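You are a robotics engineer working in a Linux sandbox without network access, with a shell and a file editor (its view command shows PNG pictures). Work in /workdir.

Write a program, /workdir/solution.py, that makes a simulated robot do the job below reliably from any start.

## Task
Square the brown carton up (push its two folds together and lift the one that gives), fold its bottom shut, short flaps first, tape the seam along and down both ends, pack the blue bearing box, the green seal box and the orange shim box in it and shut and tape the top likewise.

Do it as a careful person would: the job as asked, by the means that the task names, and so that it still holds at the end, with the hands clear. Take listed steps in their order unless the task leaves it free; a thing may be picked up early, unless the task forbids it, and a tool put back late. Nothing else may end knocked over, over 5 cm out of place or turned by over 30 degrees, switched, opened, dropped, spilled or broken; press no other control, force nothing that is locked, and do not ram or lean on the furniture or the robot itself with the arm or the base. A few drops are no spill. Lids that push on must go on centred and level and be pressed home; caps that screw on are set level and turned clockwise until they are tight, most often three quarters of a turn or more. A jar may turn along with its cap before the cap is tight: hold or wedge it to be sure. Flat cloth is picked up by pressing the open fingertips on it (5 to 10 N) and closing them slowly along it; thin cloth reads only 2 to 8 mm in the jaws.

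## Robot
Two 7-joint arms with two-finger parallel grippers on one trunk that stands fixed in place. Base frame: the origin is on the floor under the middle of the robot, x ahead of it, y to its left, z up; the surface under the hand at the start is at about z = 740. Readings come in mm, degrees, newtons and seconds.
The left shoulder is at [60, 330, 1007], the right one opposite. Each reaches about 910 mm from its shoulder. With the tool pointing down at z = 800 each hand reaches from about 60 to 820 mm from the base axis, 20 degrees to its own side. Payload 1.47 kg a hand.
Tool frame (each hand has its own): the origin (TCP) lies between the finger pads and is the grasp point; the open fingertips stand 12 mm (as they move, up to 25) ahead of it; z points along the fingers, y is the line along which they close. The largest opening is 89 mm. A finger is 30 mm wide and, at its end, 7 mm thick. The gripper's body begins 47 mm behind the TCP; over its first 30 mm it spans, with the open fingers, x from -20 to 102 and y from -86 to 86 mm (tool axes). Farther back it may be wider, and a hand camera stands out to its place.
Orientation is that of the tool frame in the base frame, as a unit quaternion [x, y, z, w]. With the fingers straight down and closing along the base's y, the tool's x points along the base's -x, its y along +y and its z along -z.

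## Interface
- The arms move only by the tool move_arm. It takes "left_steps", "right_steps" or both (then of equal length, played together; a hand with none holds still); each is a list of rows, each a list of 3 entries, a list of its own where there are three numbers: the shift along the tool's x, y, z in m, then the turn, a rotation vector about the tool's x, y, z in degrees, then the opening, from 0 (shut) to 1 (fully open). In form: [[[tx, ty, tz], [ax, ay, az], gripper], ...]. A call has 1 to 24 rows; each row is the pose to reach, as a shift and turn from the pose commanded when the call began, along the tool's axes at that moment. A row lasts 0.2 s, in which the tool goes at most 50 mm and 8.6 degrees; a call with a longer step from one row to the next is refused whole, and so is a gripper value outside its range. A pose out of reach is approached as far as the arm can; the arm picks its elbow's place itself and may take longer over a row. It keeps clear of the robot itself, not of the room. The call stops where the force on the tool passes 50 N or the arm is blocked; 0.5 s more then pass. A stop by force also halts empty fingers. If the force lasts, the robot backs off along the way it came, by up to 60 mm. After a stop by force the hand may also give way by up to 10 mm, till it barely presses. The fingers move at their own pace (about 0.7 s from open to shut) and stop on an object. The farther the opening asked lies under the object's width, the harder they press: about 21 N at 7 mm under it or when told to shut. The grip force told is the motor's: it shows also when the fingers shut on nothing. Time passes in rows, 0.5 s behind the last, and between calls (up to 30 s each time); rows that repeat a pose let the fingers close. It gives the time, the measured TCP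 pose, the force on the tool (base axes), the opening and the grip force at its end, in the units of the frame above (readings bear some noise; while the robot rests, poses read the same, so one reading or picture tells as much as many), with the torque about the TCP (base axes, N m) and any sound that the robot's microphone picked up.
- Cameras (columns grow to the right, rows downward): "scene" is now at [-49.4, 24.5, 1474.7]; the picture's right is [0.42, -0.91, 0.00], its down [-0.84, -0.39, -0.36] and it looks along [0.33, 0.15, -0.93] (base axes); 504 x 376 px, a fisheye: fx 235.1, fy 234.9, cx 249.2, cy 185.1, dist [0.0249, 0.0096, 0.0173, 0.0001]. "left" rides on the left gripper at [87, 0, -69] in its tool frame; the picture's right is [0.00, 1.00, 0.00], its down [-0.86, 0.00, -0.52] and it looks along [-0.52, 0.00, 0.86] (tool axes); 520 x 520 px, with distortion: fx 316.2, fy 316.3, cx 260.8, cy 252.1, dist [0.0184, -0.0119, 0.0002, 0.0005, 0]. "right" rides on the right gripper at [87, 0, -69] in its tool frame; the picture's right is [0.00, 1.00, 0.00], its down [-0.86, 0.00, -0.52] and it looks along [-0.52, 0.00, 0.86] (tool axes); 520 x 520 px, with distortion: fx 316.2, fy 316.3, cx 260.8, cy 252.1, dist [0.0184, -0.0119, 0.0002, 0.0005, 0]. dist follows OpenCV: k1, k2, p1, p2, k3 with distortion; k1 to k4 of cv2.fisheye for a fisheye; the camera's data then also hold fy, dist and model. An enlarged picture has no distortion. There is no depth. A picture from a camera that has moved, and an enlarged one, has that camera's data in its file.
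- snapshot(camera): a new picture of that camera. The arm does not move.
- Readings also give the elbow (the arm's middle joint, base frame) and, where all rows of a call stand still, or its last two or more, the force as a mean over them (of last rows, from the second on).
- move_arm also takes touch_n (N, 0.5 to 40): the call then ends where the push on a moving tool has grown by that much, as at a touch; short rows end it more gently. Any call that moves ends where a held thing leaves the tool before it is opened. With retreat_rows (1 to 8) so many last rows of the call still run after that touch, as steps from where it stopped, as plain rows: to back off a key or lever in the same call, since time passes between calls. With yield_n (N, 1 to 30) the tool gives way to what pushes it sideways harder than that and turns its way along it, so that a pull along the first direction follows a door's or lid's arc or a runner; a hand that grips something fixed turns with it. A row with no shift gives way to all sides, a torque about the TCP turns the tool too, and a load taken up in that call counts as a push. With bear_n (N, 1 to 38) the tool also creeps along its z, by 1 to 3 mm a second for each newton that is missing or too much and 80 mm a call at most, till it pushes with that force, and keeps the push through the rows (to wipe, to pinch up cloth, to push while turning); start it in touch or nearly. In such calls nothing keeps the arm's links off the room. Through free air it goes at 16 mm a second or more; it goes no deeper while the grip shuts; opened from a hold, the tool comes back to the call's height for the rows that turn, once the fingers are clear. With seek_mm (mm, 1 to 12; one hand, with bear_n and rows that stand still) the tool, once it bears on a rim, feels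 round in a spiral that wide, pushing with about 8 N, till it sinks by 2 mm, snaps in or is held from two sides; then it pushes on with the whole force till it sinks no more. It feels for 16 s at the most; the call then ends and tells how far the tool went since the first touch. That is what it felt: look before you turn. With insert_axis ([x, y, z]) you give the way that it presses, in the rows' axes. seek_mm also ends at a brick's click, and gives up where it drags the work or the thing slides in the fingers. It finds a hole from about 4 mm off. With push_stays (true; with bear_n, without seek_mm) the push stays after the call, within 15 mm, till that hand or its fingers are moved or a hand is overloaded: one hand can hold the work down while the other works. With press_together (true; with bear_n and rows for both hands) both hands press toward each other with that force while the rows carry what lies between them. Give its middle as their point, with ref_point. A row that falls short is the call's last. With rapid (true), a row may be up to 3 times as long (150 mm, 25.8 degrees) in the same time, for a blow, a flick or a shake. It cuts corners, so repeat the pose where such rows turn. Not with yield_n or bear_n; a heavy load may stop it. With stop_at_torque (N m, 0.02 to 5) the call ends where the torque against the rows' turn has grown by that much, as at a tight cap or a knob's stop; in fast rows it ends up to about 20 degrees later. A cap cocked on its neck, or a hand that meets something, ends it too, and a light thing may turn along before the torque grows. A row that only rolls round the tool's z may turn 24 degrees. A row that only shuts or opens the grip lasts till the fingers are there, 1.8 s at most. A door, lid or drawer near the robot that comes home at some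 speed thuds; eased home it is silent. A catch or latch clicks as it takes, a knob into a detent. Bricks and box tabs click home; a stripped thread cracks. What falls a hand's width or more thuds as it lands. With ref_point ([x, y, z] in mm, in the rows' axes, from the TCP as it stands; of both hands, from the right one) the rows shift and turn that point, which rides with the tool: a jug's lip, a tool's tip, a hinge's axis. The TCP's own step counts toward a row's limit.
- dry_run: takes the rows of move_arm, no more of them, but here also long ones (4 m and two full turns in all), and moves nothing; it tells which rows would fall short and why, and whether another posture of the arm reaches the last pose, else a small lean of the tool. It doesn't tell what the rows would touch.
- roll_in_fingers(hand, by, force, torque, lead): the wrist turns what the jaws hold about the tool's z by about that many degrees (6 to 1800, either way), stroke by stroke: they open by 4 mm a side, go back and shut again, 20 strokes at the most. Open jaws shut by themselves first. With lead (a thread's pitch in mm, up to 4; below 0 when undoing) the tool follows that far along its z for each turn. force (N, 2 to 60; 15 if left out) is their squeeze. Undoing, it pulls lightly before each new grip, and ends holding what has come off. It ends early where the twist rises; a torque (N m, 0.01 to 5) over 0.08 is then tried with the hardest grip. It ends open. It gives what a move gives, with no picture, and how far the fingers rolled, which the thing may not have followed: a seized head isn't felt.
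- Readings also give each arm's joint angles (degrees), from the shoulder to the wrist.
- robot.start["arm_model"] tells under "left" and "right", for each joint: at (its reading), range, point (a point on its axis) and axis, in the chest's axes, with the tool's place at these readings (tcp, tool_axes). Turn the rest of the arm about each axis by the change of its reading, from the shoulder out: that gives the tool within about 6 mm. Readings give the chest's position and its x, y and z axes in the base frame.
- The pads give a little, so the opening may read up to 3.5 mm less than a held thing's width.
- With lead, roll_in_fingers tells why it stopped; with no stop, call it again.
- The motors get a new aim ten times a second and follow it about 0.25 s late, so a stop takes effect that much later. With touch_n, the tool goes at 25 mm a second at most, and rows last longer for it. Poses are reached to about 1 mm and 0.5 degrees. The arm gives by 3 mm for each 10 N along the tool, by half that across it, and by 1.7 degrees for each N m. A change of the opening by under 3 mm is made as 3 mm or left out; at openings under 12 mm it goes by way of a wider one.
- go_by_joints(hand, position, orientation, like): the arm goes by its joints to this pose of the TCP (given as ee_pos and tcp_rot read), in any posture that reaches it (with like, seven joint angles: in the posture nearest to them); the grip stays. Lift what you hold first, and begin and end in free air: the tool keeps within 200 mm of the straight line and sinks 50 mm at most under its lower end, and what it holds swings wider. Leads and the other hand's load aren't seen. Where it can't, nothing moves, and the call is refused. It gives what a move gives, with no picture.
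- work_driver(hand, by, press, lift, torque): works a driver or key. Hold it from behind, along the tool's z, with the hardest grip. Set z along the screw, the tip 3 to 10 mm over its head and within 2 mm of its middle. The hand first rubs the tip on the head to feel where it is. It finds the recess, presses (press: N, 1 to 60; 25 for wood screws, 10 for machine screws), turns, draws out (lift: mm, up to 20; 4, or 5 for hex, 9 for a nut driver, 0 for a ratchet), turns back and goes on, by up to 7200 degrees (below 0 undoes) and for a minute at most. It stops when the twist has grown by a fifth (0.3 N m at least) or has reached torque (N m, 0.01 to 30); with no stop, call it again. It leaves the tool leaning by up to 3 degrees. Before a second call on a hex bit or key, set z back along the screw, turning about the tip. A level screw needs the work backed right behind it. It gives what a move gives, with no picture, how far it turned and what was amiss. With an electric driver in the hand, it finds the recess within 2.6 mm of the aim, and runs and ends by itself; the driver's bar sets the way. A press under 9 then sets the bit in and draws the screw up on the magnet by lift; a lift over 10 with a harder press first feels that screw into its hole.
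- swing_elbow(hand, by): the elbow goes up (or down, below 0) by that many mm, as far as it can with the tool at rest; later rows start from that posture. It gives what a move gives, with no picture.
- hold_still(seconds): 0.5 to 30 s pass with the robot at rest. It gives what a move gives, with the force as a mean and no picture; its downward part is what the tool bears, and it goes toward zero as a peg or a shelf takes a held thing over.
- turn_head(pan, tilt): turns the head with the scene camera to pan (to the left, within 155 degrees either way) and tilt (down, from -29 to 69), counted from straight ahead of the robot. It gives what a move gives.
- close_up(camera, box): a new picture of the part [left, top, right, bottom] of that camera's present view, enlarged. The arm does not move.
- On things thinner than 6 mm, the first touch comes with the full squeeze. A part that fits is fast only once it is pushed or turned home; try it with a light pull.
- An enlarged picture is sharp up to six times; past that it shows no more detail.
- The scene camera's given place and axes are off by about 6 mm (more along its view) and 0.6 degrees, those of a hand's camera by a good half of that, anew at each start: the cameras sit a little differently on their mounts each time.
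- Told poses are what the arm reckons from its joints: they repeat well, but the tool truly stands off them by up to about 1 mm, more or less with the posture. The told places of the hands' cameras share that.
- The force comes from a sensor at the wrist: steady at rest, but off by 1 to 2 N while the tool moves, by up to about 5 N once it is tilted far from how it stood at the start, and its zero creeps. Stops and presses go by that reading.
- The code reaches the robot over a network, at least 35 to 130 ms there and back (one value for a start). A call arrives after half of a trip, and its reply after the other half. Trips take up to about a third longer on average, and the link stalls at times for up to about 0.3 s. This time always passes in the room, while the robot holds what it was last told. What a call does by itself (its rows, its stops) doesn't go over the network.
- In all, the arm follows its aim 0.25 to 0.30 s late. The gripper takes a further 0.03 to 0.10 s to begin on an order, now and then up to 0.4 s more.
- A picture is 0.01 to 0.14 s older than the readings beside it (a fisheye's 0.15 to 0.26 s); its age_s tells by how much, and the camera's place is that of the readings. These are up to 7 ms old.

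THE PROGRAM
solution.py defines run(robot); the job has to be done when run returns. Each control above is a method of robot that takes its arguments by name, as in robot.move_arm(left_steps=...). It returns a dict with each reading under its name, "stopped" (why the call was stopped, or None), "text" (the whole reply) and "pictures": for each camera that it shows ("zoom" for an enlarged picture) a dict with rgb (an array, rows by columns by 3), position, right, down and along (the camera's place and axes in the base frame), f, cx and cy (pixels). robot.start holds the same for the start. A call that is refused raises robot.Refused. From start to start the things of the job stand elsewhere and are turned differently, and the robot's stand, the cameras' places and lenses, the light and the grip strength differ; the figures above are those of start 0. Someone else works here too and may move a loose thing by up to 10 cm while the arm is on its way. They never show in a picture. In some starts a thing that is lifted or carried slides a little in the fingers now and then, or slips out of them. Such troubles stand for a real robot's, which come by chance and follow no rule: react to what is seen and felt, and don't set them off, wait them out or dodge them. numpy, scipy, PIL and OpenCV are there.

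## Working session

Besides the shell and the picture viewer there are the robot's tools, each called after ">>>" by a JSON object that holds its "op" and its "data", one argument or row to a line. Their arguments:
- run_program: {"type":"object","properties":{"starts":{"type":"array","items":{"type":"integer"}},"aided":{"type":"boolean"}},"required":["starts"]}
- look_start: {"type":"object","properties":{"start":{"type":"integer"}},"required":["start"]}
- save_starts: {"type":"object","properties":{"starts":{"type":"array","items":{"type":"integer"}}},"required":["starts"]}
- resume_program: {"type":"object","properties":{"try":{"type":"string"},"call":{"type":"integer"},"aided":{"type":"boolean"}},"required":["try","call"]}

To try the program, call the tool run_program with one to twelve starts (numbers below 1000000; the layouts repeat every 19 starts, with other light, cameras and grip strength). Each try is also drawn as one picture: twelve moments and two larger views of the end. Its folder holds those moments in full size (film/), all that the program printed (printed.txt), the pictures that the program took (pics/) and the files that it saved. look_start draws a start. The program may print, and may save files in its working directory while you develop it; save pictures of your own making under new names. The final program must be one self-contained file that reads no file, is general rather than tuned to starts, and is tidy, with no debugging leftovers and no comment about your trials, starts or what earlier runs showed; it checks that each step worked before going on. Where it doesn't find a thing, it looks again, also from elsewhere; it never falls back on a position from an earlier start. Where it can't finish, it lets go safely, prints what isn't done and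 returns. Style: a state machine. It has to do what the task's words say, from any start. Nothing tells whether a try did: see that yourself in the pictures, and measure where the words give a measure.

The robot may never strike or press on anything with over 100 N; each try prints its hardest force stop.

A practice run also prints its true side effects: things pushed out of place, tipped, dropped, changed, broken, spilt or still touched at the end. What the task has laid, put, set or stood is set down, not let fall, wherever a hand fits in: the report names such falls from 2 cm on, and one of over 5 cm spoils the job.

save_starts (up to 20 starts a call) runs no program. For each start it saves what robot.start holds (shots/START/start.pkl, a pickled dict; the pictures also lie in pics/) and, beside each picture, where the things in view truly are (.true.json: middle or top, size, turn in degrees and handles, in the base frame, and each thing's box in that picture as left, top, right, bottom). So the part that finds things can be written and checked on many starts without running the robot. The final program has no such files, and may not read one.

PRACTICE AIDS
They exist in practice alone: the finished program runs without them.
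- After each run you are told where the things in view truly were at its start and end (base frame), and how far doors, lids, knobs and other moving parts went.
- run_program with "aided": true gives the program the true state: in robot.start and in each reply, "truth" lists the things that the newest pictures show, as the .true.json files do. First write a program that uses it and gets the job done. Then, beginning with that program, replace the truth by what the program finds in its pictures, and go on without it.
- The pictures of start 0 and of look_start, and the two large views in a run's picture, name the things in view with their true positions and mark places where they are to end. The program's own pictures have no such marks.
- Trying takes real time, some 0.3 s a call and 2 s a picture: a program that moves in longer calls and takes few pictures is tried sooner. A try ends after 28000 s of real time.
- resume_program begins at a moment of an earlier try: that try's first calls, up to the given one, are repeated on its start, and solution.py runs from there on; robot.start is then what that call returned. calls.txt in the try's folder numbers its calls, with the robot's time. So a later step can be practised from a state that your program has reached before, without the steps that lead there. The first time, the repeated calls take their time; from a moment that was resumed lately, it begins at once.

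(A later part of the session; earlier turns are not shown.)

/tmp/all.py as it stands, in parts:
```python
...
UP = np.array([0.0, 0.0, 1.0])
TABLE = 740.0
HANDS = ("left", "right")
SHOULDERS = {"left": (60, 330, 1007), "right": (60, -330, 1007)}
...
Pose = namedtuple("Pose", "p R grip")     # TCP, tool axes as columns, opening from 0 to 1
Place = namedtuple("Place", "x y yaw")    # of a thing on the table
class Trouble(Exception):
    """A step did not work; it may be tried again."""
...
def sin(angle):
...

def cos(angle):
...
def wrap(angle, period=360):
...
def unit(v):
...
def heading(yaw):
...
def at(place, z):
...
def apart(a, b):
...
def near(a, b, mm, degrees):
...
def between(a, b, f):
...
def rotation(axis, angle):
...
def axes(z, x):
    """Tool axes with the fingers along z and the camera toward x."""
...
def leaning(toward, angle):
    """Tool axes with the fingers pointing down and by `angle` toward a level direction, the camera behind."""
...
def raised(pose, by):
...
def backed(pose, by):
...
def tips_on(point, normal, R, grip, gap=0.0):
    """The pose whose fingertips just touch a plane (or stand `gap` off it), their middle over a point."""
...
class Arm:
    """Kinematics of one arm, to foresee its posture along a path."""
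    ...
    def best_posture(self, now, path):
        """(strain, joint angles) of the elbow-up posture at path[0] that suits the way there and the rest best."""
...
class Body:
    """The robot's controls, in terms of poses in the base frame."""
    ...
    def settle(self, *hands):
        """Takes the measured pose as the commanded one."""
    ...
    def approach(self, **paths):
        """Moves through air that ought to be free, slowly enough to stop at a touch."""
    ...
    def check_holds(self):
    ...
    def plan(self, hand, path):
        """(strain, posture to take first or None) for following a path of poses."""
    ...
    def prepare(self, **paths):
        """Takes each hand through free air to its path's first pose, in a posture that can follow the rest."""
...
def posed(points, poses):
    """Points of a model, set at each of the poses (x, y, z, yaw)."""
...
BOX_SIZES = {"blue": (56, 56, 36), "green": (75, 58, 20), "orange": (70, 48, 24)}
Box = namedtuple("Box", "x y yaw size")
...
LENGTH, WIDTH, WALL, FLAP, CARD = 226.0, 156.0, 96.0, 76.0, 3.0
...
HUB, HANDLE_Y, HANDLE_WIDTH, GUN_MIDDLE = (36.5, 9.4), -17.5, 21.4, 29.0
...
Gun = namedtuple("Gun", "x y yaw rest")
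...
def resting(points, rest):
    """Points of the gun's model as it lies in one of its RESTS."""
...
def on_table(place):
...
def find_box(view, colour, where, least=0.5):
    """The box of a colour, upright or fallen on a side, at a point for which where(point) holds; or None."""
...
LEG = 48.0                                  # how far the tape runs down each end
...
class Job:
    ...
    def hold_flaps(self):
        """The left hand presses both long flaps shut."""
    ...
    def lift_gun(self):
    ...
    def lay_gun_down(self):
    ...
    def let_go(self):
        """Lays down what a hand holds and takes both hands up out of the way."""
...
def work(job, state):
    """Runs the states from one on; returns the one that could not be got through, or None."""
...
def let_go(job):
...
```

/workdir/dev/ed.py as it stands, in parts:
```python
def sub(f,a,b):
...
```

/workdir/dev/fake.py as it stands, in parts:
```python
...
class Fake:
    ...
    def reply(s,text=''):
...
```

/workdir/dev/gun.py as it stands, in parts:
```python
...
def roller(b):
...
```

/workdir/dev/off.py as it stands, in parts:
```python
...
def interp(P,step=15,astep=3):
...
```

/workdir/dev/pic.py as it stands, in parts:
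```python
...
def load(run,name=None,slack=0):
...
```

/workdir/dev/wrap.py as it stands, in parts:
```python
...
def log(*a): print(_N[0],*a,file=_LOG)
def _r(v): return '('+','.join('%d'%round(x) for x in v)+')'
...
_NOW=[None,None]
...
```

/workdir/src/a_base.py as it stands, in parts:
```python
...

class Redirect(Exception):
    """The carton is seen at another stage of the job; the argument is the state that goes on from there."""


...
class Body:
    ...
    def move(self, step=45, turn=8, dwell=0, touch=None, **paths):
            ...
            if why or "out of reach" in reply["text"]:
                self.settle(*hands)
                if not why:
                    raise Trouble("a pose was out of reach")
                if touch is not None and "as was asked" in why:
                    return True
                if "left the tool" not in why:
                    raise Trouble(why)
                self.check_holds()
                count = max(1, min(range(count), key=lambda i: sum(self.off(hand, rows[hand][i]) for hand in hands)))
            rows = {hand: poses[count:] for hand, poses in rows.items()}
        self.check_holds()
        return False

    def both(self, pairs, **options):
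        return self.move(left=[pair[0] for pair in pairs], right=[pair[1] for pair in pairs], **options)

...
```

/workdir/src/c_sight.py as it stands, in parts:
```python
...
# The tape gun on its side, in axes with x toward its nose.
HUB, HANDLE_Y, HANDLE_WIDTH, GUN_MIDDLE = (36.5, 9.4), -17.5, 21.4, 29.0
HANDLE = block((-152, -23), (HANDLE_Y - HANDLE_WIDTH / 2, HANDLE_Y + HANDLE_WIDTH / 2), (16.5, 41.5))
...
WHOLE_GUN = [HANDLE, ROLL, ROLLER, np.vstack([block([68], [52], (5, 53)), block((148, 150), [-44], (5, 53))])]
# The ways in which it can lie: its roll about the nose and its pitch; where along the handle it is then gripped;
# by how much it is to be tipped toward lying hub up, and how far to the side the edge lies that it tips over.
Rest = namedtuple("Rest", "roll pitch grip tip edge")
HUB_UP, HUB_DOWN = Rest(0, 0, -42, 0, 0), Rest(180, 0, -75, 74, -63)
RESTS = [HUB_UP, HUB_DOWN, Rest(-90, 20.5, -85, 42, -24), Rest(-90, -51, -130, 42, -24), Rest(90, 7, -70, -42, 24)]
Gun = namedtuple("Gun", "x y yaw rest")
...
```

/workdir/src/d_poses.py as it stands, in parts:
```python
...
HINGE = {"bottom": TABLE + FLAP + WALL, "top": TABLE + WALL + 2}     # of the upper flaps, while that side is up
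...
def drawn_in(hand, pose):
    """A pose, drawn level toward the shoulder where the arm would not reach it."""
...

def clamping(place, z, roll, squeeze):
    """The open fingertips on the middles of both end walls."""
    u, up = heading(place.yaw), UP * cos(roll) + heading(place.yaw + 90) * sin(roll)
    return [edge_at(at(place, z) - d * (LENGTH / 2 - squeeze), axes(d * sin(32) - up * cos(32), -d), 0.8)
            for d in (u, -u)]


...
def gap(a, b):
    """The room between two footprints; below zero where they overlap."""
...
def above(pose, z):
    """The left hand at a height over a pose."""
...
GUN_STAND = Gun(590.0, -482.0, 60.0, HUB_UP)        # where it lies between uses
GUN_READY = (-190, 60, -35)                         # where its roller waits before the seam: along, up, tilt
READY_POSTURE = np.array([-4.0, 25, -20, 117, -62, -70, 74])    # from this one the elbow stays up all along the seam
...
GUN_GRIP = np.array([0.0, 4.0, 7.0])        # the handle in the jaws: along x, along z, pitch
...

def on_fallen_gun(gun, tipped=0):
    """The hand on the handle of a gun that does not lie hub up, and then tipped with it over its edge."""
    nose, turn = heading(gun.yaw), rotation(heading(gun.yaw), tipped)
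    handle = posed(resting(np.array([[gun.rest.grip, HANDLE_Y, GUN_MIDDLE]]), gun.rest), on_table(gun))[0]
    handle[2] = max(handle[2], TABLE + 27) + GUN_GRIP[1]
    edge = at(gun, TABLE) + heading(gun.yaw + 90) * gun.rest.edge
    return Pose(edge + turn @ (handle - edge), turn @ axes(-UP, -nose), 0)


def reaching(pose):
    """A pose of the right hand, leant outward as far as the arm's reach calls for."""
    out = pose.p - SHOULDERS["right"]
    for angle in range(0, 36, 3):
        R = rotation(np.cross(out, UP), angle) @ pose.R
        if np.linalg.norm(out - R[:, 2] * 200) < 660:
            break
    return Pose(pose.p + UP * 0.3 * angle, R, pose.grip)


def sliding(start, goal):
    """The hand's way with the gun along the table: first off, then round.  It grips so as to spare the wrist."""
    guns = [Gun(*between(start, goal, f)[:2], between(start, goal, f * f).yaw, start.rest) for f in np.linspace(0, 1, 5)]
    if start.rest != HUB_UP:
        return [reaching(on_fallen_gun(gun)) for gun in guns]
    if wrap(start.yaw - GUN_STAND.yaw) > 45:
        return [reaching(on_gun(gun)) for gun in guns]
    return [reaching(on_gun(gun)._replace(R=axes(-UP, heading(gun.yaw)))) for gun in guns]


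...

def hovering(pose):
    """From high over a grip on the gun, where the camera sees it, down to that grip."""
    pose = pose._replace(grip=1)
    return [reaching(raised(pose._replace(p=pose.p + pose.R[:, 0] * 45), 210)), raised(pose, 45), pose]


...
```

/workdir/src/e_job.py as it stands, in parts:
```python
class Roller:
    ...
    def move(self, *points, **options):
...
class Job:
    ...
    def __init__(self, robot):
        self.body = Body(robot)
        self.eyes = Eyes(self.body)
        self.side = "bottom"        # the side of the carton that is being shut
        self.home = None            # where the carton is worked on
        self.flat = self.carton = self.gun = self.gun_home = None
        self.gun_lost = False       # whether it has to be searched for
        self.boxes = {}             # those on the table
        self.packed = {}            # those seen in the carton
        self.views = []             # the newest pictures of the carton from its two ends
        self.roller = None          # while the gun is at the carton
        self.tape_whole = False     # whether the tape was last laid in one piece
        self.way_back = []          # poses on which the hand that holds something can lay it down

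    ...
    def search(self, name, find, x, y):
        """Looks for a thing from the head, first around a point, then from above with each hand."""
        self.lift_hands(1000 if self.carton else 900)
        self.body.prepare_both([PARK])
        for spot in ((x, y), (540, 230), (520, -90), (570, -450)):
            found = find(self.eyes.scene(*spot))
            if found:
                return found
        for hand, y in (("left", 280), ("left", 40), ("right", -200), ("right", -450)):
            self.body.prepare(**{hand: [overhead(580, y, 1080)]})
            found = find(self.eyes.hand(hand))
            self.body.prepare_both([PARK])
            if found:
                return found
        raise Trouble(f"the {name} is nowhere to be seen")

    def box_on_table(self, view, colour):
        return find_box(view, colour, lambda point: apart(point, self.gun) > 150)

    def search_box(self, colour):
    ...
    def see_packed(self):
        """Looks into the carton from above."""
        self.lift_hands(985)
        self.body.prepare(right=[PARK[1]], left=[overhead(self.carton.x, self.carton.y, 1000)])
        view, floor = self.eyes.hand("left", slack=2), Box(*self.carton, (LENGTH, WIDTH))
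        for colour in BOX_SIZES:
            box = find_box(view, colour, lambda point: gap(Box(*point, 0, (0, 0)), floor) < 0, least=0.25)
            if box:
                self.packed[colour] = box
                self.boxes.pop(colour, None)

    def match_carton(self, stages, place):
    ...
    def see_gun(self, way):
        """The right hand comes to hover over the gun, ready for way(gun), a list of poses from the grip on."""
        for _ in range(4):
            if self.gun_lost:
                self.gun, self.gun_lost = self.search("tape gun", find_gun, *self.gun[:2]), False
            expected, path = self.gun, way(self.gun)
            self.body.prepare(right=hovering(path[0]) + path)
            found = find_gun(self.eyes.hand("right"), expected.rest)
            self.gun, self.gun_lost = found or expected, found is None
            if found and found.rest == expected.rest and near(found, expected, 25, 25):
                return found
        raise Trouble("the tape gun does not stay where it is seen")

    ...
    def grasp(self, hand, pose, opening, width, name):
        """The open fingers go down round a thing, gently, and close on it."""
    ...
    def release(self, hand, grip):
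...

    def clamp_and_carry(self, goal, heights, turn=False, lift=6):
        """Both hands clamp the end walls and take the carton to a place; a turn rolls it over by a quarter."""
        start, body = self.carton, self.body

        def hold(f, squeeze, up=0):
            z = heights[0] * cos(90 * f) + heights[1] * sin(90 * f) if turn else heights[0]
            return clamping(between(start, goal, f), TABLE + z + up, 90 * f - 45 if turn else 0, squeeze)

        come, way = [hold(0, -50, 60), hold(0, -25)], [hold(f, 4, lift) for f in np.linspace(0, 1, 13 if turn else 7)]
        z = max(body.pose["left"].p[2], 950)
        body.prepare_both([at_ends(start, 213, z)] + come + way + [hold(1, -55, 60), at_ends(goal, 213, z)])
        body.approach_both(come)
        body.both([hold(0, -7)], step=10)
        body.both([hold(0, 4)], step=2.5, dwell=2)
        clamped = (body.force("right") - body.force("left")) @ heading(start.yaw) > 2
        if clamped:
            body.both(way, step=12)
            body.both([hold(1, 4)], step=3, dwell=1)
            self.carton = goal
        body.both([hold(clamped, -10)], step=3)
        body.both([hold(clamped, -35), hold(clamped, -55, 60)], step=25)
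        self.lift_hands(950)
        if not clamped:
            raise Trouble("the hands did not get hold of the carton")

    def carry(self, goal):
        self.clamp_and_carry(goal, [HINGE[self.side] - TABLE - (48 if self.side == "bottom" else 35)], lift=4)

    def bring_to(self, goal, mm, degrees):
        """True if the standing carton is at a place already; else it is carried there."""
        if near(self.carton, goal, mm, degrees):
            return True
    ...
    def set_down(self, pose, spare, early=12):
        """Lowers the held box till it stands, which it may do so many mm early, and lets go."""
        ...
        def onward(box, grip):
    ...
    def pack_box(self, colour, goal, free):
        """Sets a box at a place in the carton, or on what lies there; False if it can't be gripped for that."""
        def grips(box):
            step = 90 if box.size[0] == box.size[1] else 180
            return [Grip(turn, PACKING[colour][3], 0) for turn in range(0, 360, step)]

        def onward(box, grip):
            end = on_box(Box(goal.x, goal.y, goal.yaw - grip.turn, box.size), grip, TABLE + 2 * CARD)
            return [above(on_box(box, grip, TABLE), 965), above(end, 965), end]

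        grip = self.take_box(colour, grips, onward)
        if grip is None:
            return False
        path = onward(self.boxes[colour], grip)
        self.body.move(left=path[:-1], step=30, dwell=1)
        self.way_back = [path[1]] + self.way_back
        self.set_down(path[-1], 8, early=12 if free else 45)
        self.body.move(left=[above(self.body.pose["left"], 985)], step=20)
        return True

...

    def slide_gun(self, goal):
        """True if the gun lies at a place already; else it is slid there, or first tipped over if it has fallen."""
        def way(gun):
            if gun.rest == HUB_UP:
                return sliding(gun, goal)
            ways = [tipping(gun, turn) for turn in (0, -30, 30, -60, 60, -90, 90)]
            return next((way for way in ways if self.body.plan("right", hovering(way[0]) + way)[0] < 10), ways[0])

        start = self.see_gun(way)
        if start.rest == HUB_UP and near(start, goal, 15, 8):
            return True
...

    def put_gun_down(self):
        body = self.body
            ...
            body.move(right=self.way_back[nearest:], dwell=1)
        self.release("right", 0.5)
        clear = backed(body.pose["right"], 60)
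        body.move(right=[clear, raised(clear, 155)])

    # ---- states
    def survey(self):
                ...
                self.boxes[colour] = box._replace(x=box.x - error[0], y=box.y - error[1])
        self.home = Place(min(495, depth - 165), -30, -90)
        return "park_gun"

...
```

```bash
cd /workdir && cat > /tmp/e1.py <<'E'
exec(open('dev/ed.py').read())
sub('a','''                self.check_holds()
                count = max(''','''                self.check_holds()
                for idle in set(HANDS) - set(hands):
                    self.renew_push(idle)
                count = max(''')
sub('a','''    def both(self, pairs, **options):''','''    def renew_push(self, hand):
        """A stop leaves both hands where they are measured, and so takes a resting hand's push away."""
        aim = self.pose[hand]
        self.settle(hand)
        if np.linalg.norm(aim.p - self.pose[hand].p) > 1.5:
            self.move(**{hand: [aim]}, dwell=1)

    def both(self, pairs, **options):''')
# the gun
sub('c','HUB, HANDLE_Y, HANDLE_WIDTH, GUN_MIDDLE = (36.5, 9.4), -17.5, 21.4, 29.0','HUB, HANDLE_Y, HANDLE_WIDTH, HANDLE_HEIGHT, GUN_MIDDLE = (36.5, 9.4), -17.5, 21.4, 34.0, 29.0')
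sub('c','''# The ways in which it can lie: its roll about the nose and its pitch; where along the handle it is then gripped;
# by how much it is to be tipped toward lying hub up, and how far to the side the edge lies that it tips over.
Rest = namedtuple("Rest", "roll pitch grip tip edge")
HUB_UP, HUB_DOWN = Rest(0, 0, -42, 0, 0), Rest(180, 0, -75, 74, -63)
RESTS = [HUB_UP, HUB_DOWN, Rest(-90, 20.5, -85, 42, -24), Rest(-90, -51, -130, 42, -24), Rest(90, 7, -70, -42, 24)]''',
'''# The ways in which it can lie: its roll about the nose, its pitch, and where along the handle it is then gripped.
Rest = namedtuple("Rest", "roll pitch grip")
HUB_UP, HUB_DOWN = Rest(0, 0, -42), Rest(180, 0, -128)
RESTS = [HUB_UP, HUB_DOWN, Rest(-90, 20.5, -85), Rest(-90, -51, -130), Rest(90, 7, -70)]''')
s=open('src/d_poses.py').read()
a=s.index('def on_fallen_gun'); b=s.index('def reaching')
s=s[:a]+'''def gun_point(gun, x, y):
    """Where a point of the gun's middle plane is."""
    return posed(resting(np.array([[x, y, GUN_MIDDLE]]), gun.rest), on_table(gun))[0]


def on_handle(gun, side):
    """The hand upright on the handle, the camera toward the nose (side 1) or the tail (side -1)."""
    point = gun_point(gun, gun.rest.grip, HANDLE_Y)
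    point[2] = max(point[2], TABLE + 27) + GUN_GRIP[1]
    return Pose(point, axes(-UP, heading(gun.yaw) * side), 0)


'''+s[b:]
a=s.index('def sliding'); b=s.index('def hovering')
s=s[:a]+'''def sliding(start, goal, side):
    """The hand's way with the gun along the table: first off, then round."""
    return [reaching(on_handle(Gun(*between(start, goal, f)[:2], between(start, goal, f * f).yaw, start.rest), side))
            for f in np.linspace(0, 1, 5)]


def tipping(gun, side, turn):
    """The hand's way with a gun that stands on edge: to a free place, turning it there, and over till it falls."""
    goal = Gun(*FREE_SPOT, gun.yaw + turn, gun.rest)
    way, sense = sliding(gun, goal, side), -np.sign(gun.rest.roll)
    edge = at(goal, TABLE) - heading(goal.yaw + 90) * sense * 24
    turns = [rotation(heading(goal.yaw), sense * angle) for angle in (15, 30, 42)]
    return way + [Pose(edge + R @ (way[-1].p - edge), R @ way[-1].R, 0) for R in turns]


def turning_over(gun, side):
    """The hand's way with a gun that lies hub down.  Lifted by its tail, it swings in the jaws till it hangs;
    it is then swung a little further, set on its nose and lowered onto its other side."""
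    grip, end = on_handle(gun, side), Gun(*FREE_SPOT, GUN_STAND.yaw, HUB_UP._replace(grip=HUB_DOWN.grip))
    last, nose = on_handle(end, -side), heading(end.yaw)
    way = [reaching(grip), drawn_in("right", raised(grip, 260))]
    for f in np.linspace(0.25, 1, 4):
        turn = rotation(UP, wrap(end.yaw + 180 - gun.yaw) * f)
        way.append(Pose(way[1].p * (1 - f) + (last.p + nose * 250 + UP * 260) * f, turn @ grip.R, 0))
    for ahead, up, lean in ((350, 258, 50), (135, 207, 50), (85, 180, 40), (40, 130, 27), (10, 68, 14), (0, 0, 0)):
        way.append(Pose(last.p + nose * ahead + UP * up, rotation(np.cross(nose, UP), lean) @ last.R, 0))
    return way


def gun_ways(gun, goal):
    """The ways on which the hand can bring the gun nearer to lying hub up at a place."""
    sides = (-1, 1) if wrap(gun.yaw - GUN_STAND.yaw) > 45 else (1, -1)      # the first spares the wrist
    if gun.rest == HUB_UP:
        return [sliding(gun, goal, side) for side in sides]
    if gun.rest == HUB_DOWN:
        return [turning_over(gun, side) for side in sides]
    return [tipping(gun, side, turn) for turn in (0, -30, 30, -60, 60, -90, 90) for side in sides]


def on_roll(gun, up, drawn=0):
    """The fingertips over the gun's roll, pointing away from the free spot, and drawn toward that by some mm."""
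    point = gun_point(gun, *HUB) * (1, 1, 0)
    away = unit(point - (*FREE_SPOT, 0))
    pose = tips_on(point + UP * (TABLE + 2 * GUN_MIDDLE + up) - away * drawn, UP, leaning(away, 30), 0.25)
    return reaching(pose)


'''+s[b:]
s=s.replace('''GUN_READY = (''','''FREE_SPOT = (560.0, -480.0)                         # where there is room to right it after a fall
GUN_READY = (''',1)
s=s.replace('''def clamping(place, z, roll, squeeze):''','''def clamping(place, z, roll, squeeze, lean):''').replace('axes(d * sin(32) - up * cos(32), -d), 0.8)','axes(d * sin(lean) - up * cos(lean), -d), 0.8)')
open('src/d_poses.py','w').write(s)

sub('e','''        self.gun_lost = False       # whether it has to be searched for
''','''        self.gun_lost = False       # whether it has to be searched for
        self.leaflet = None         # the footprint of what stands at the table's back
''')
sub('e','''        self.home = Place(min(495, depth - 165), -30, -90)
''','''        self.home, self.leaflet = Place(min(495, depth - 165), -30, -90), Box(depth + 100, -30, 0, (200, 460))
''')
sub('e','''                self.gun, self.gun_lost = self.search("tape gun", find_gun, *self.gun[:2]), False
''','''                self.gun, self.gun_lost = self.search("tape gun", find_gun, *self.gun[:2]), False
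            if self.gun_home and self.gun_cramped():
                self.drag_gun()
                continue
''')
sub('e','''            if found and found.rest == expected.rest and near(found, expected, 25, 25):''','''            if found and found.rest == expected.rest and near(found, expected, 25, 25):''')
s=open('src/e_job.py').read()
a=s.index('    def slide_gun'); b=s.index('    def put_gun_down')
s=s[:a]+'''    def gun_cramped(self):
        """Whether the gun has fallen so that its handle is too far off, or too near the carton or the leaflet."""
        hand = Box(*on_handle(self.gun, 1).p[:2], self.gun.yaw, (200, 170))
        things = [self.leaflet] + ([Box(*self.carton, (LENGTH, WIDTH))] if self.carton else [])
        return not near(self.gun, self.gun_home, 30, 15) and apart(self.gun, FREE_SPOT) > 120 and (
            apart(hand, SHOULDERS["right"]) > 720 or any(gap(hand, thing) < 0 for thing in things))

    def drag_gun(self):
        """Presses the fingertips on the gun's roll and draws it toward free ground."""
        gun, body, self.gun_lost = self.gun, self.body, True
        body.prepare(right=[on_roll(gun, 200, 120), on_roll(gun, 70), on_roll(gun, 0), on_roll(gun, 0, 130)])
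        body.approach(right=[on_roll(gun, 90), on_roll(gun, 60)])
        if not body.move(right=[on_roll(gun, -12)], step=5, touch=5):
            raise Trouble("the tape gun was not felt")
        up = body.pose["right"].p[2] - on_roll(gun, 0).p[2]
        body.move(right=[on_roll(gun, up - 3), on_roll(gun, min(up - 3, 5), 130)], step=10)
        body.move(right=[on_roll(gun, 200, 130)])

    def slide_gun(self, goal):
        """True if the gun lies at a place already; else it is slid there, or first righted if it has fallen."""
        def way(gun):
            ways = gun_ways(gun, goal)
            return next((way for way in ways if self.body.plan("right", hovering(way[0]) + way)[0] < 10), ways[0])

        start = self.see_gun(way)
        if start.rest == HUB_UP and near(start, goal, 15, 8):
            return True
        path, width = way(start), HANDLE_HEIGHT if start.rest.roll % 180 else HANDLE_WIDTH
        self.grasp("right", path[0], 0.65, width + 2, "tape gun")
        self.gun_home = self.gun_home or start
        self.gun, self.gun_lost = goal, True
        self.body.move(right=path[1:], step=20, turn=6, dwell=1)
        self.release("right", 0.8)
        self.draw_off_gun()
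        self.gun_lost = start.rest != HUB_UP
        return False

    def draw_off_gun(self):
        clear = backed(self.body.pose["right"], 60)
        self.body.move(right=[clear, raised(clear, 155)])

'''+s[b:]
s=s.replace('''        self.release("right", 0.5)
        clear = backed(body.pose["right"], 60)
        body.move(right=[clear, raised(clear, 155)])
''','''        self.release("right", 0.5)
        self.draw_off_gun()
''')
open('src/e_job.py','w').write(s)
# clamping with less lean
sub('e','''    def clamp_and_carry(self, goal, heights, turn=False, lift=6):''','''    def clamp_and_carry(self, goal, heights, turn=False, lift=6, lean=32):''')
sub('e','90 * f - 45 if turn else 0, squeeze)','90 * f - 45 if turn else 0, squeeze, lean)')
sub('e','''    def carry(self, goal):
        self.clamp_and_carry(goal, [HINGE[self.side] - TABLE - (48 if self.side == "bottom" else 35)], lift=4)
''','''    def carry(self, goal):
        """The hands lean clear of the flaps; less so where the right one would not reach the carton's end."""
        end = at(self.carton, 0) + heading(self.carton.yaw) * (LENGTH / 2 + 150)
        lean = np.interp(apart(end, SHOULDERS["right"]), [620, 680], [32, 14])
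        self.clamp_and_carry(goal, [HINGE[self.side] - TABLE - (48 if self.side == "bottom" else 35)], lift=4, lean=lean)
''')
# packing
a='''        for colour in BOX_SIZES:
            box = find_box(view, colour, lambda point: gap(Box(*point, 0, (0, 0)), floor) < 0, least=0.25)
            if box:
                self.packed[colour] = box
                self.boxes.pop(colour, None)
'''
b='''        for colour in [colour for colour in BOX_SIZES if colour not in self.boxes]:
            box = find_box(view, colour, lambda point: gap(Box(*point, 0, (0, 0)), floor) < -15, least=0.25)
            if not (box and colour in self.packed and apart(box, self.packed[colour]) < 30):
                self.packed.pop(colour, None)
                try:
                    self.search_box(colour)
                    continue
                except NotSeen:
                    if box is None:
                        raise
            self.packed[colour] = box
'''
sub('e',a,b)
sub('e','"""Looks into the carton from above."""','"""Looks into the carton from above.  A box that isn\'t where it was set is first looked for on the table."""')
sub('e','raise Trouble(f"the {name} is nowhere to be seen")','raise NotSeen(f"the {name} is nowhere to be seen")')
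sub('a','''class Redirect(Exception):''','''class NotSeen(Trouble):
    """A search did not find a thing."""


class Redirect(Exception):''')
sub('e','''        return find_box(view, colour, lambda point: apart(point, self.gun) > 150)
''','''        carton = [Box(*self.carton, (LENGTH, WIDTH))] if self.carton else []
        return find_box(view, colour, lambda point: apart(point, self.gun) > 150
                        and all(gap(Box(*point, 0, (0, 0)), footprint) > 10 for footprint in carton))
''')
sub('e','''        path = onward(self.boxes[colour], grip)
        self.body.move(left=path[:-1], step=30, dwell=1)
        self.way_back = [path[1]] + self.way_back
        self.set_down(path[-1], 8, early=12 if free else 45)
''','''        path = onward(self.boxes.pop(colour), grip)
        self.body.move(left=path[:-1], step=30, dwell=1)
        self.way_back = [path[1]] + self.way_back
        self.set_down(path[-1], 8, early=12 if free else 45)
        self.packed[colour] = goal
''')
E
python3 /tmp/e1.py && python3 dev/build.py && grep -n "\.tip\b\|\.edge\b\|on_fallen_gun\|on_gun(" src/*.py
```

```text
src/d_poses.py:173:def on_gun(place, tilt=0):
src/d_poses.py:261:    return [on_gun(GUN_STAND, tilt) for tilt in (0, 10, 20, 30, 40, 50, 62)] + [aloft]
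src/e_job.py:585:        found = self.see_gun(lambda gun: [on_gun(gun)] + lift)
src/e_job.py:590:        self.grasp("right", on_gun(found), 0.5, HANDLE_WIDTH, "tape gun")
```

```bash
cd /workdir && cat > dev/x_drops.py <<'E'
import random as _random
_RNG=[]; _ARM=[None]; DROPS=6
_c3=Body.call
def _c4(s,name,**k):
    rows=k.get('right_steps')
    if name=='move_arm' and rows and s.holds['right'] and _ARM[0] is not None:
        for i,row in enumerate(rows):
            z=(s.pose['right'].p+s.pose['right'].R@row[0]*1000)[2]
            if z>850:
                _ARM[0]-=1
                if _ARM[0]<=0:
                    _ARM[0]=None; log('INJECT',_NOW[0],_r(s.pose['right'].p+s.pose['right'].R@row[0]*1000))
                    _c3(s,name,right_steps=[r if j<i-2 else [r[0],r[1],1] for j,r in enumerate(rows[:i+1])]+[[row[0],row[1],1]]*4)
                    s.settle('right'); P=s.pose['right']
                    o=[[0,0,-0.04],[0,0,0],1]
                    _c3(s,name,right_steps=[[[0,0,-0.02],[0,0,0],1],o,o,o,o])
                    r=dict(_c3(s,name,right_steps=[[[0,0,0],[0,0,0],0]]*6))
                    r['stopped']='the held thing left the tool'; return r
    return _c3(s,name,**k)
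Body.call=_c4
def finish(spy,state):
    global STOP
    job=spy.job; st=job.body.robot.start; rng=_random.Random(int(st['right_ee_pos'][0]*70+st['left_ee_pos'][1]*13))
    STOP=('hold_flaps','bottom')
    if work(spy,state): print('stuck early'); return
    for k in range(DROPS):
        STOP=(None,None); t=job.body.reply['clock']
        try:
            spy.hold_flaps(); _ARM[0]=rng.randint(1,24); spy.lift_gun(); job.roller.move((-150,40,-30),(-150,-LEG,-40)); job.roller.move((-150,40,-30),GUN_READY); job.roller=None; spy.lay_gun_down()
        except Trouble as e:
            _ARM[0]=None; let_go(spy)
        _ARM[0]=None; STOP=('hold_flaps','bottom')
        stuck=work(spy,'park_gun'); log('RESULT',k,stuck,round(job.body.reply['clock']-t))
        if stuck: print('stuck',stuck); return
E
python3 dev/build.py extra=dev/x_drops.py && cat > /tmp/chk.py <<'E'
exec(open('/workdir/dev/pic.py').read())
st=pickle.load(open('/workdir/shots/0/start.pkl','rb'))
arm=Arm(st,'right'); q0=np.array([-11,-18,0,105,0,93,-11.])
for x,y in((512,-348),(571,-200),(700,-300),(450,-550),(720,-520)):
    o=[]
    for yaw in range(-180,180,45):
        g=Gun(x,y,yaw,HUB_DOWN); o.append(tuple(round(min(999,arm.best_posture(q0,hovering(w[0])+w)[0])) for w in gun_ways(g,GUN_STAND)))
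    print(x,y,o)
for x,y in((842,-285),(900,-400),(571,-171),(700,-100),(880,-600),(420,-230)):
    g=Gun(x,y,115,HUB_UP); print(x,y,arm.best_posture(q0,[on_roll(g, 200, 120), on_roll(g, 70), on_roll(g, 0), on_roll(g, 0, 130)]))
E
time python3 /tmp/chk.py
```

```text
512 -348 [(0, 0), (0, 0), (0, 0), (0, 0), (0, 999), (0, 999), (999, 0), (0, 999)]
571 -200 [(0, 999), (0, 0), (0, 0), (0, 0), (0, 0), (0, 999), (999, 0), (0, 999)]
700 -300 [(0, 0), (0, 0), (0, 0), (0, 0), (0, 0), (0, 999), (999, 0), (0, 999)]
450 -550 [(0, 0), (0, 0), (0, 0), (0, 0), (0, 999), (0, 999), (999, 0), (0, 999)]
720 -520 [(0, 0), (0, 0), (0, 0), (0, 0), (0, 999), (0, 999), (999, 0), (0, 999)]
842 -285 (0, array([ -9.02734851,  20.68137845,   2.15900697,  88.7773984 ,
        26.88882588,  52.73971936, 118.76883244]))
900 -400 (0, array([ -9.17237351,  24.77655674,  -1.60612112,  84.49767467,
        20.99936304,  45.98680068, 139.10564839]))
571 -171 (0, array([ -9.93451616,   5.02274082,   3.31692204, 104.74781787,
        30.12534556,  77.19143302,  72.54621535]))
700 -100 (0, array([-0.30171871, 14.39238246,  4.07948184, 95.33919684, 30.73641249,
       63.15466234, 96.97415141]))
880 -600 (0, array([ -46.35161451,   27.5692748 ,   37.12234391,   87.66275847,
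        -25.13252312,   41.2632544 , -164.96161939]))
420 -230 (0, array([-13.298243  ,   0.21317799,   2.04195573, 107.93035256,
        21.94093374,  92.6187796 ,  45.24673669]))
real	0m9.817s
user	0m9.684s
sys	0m0.122s
```

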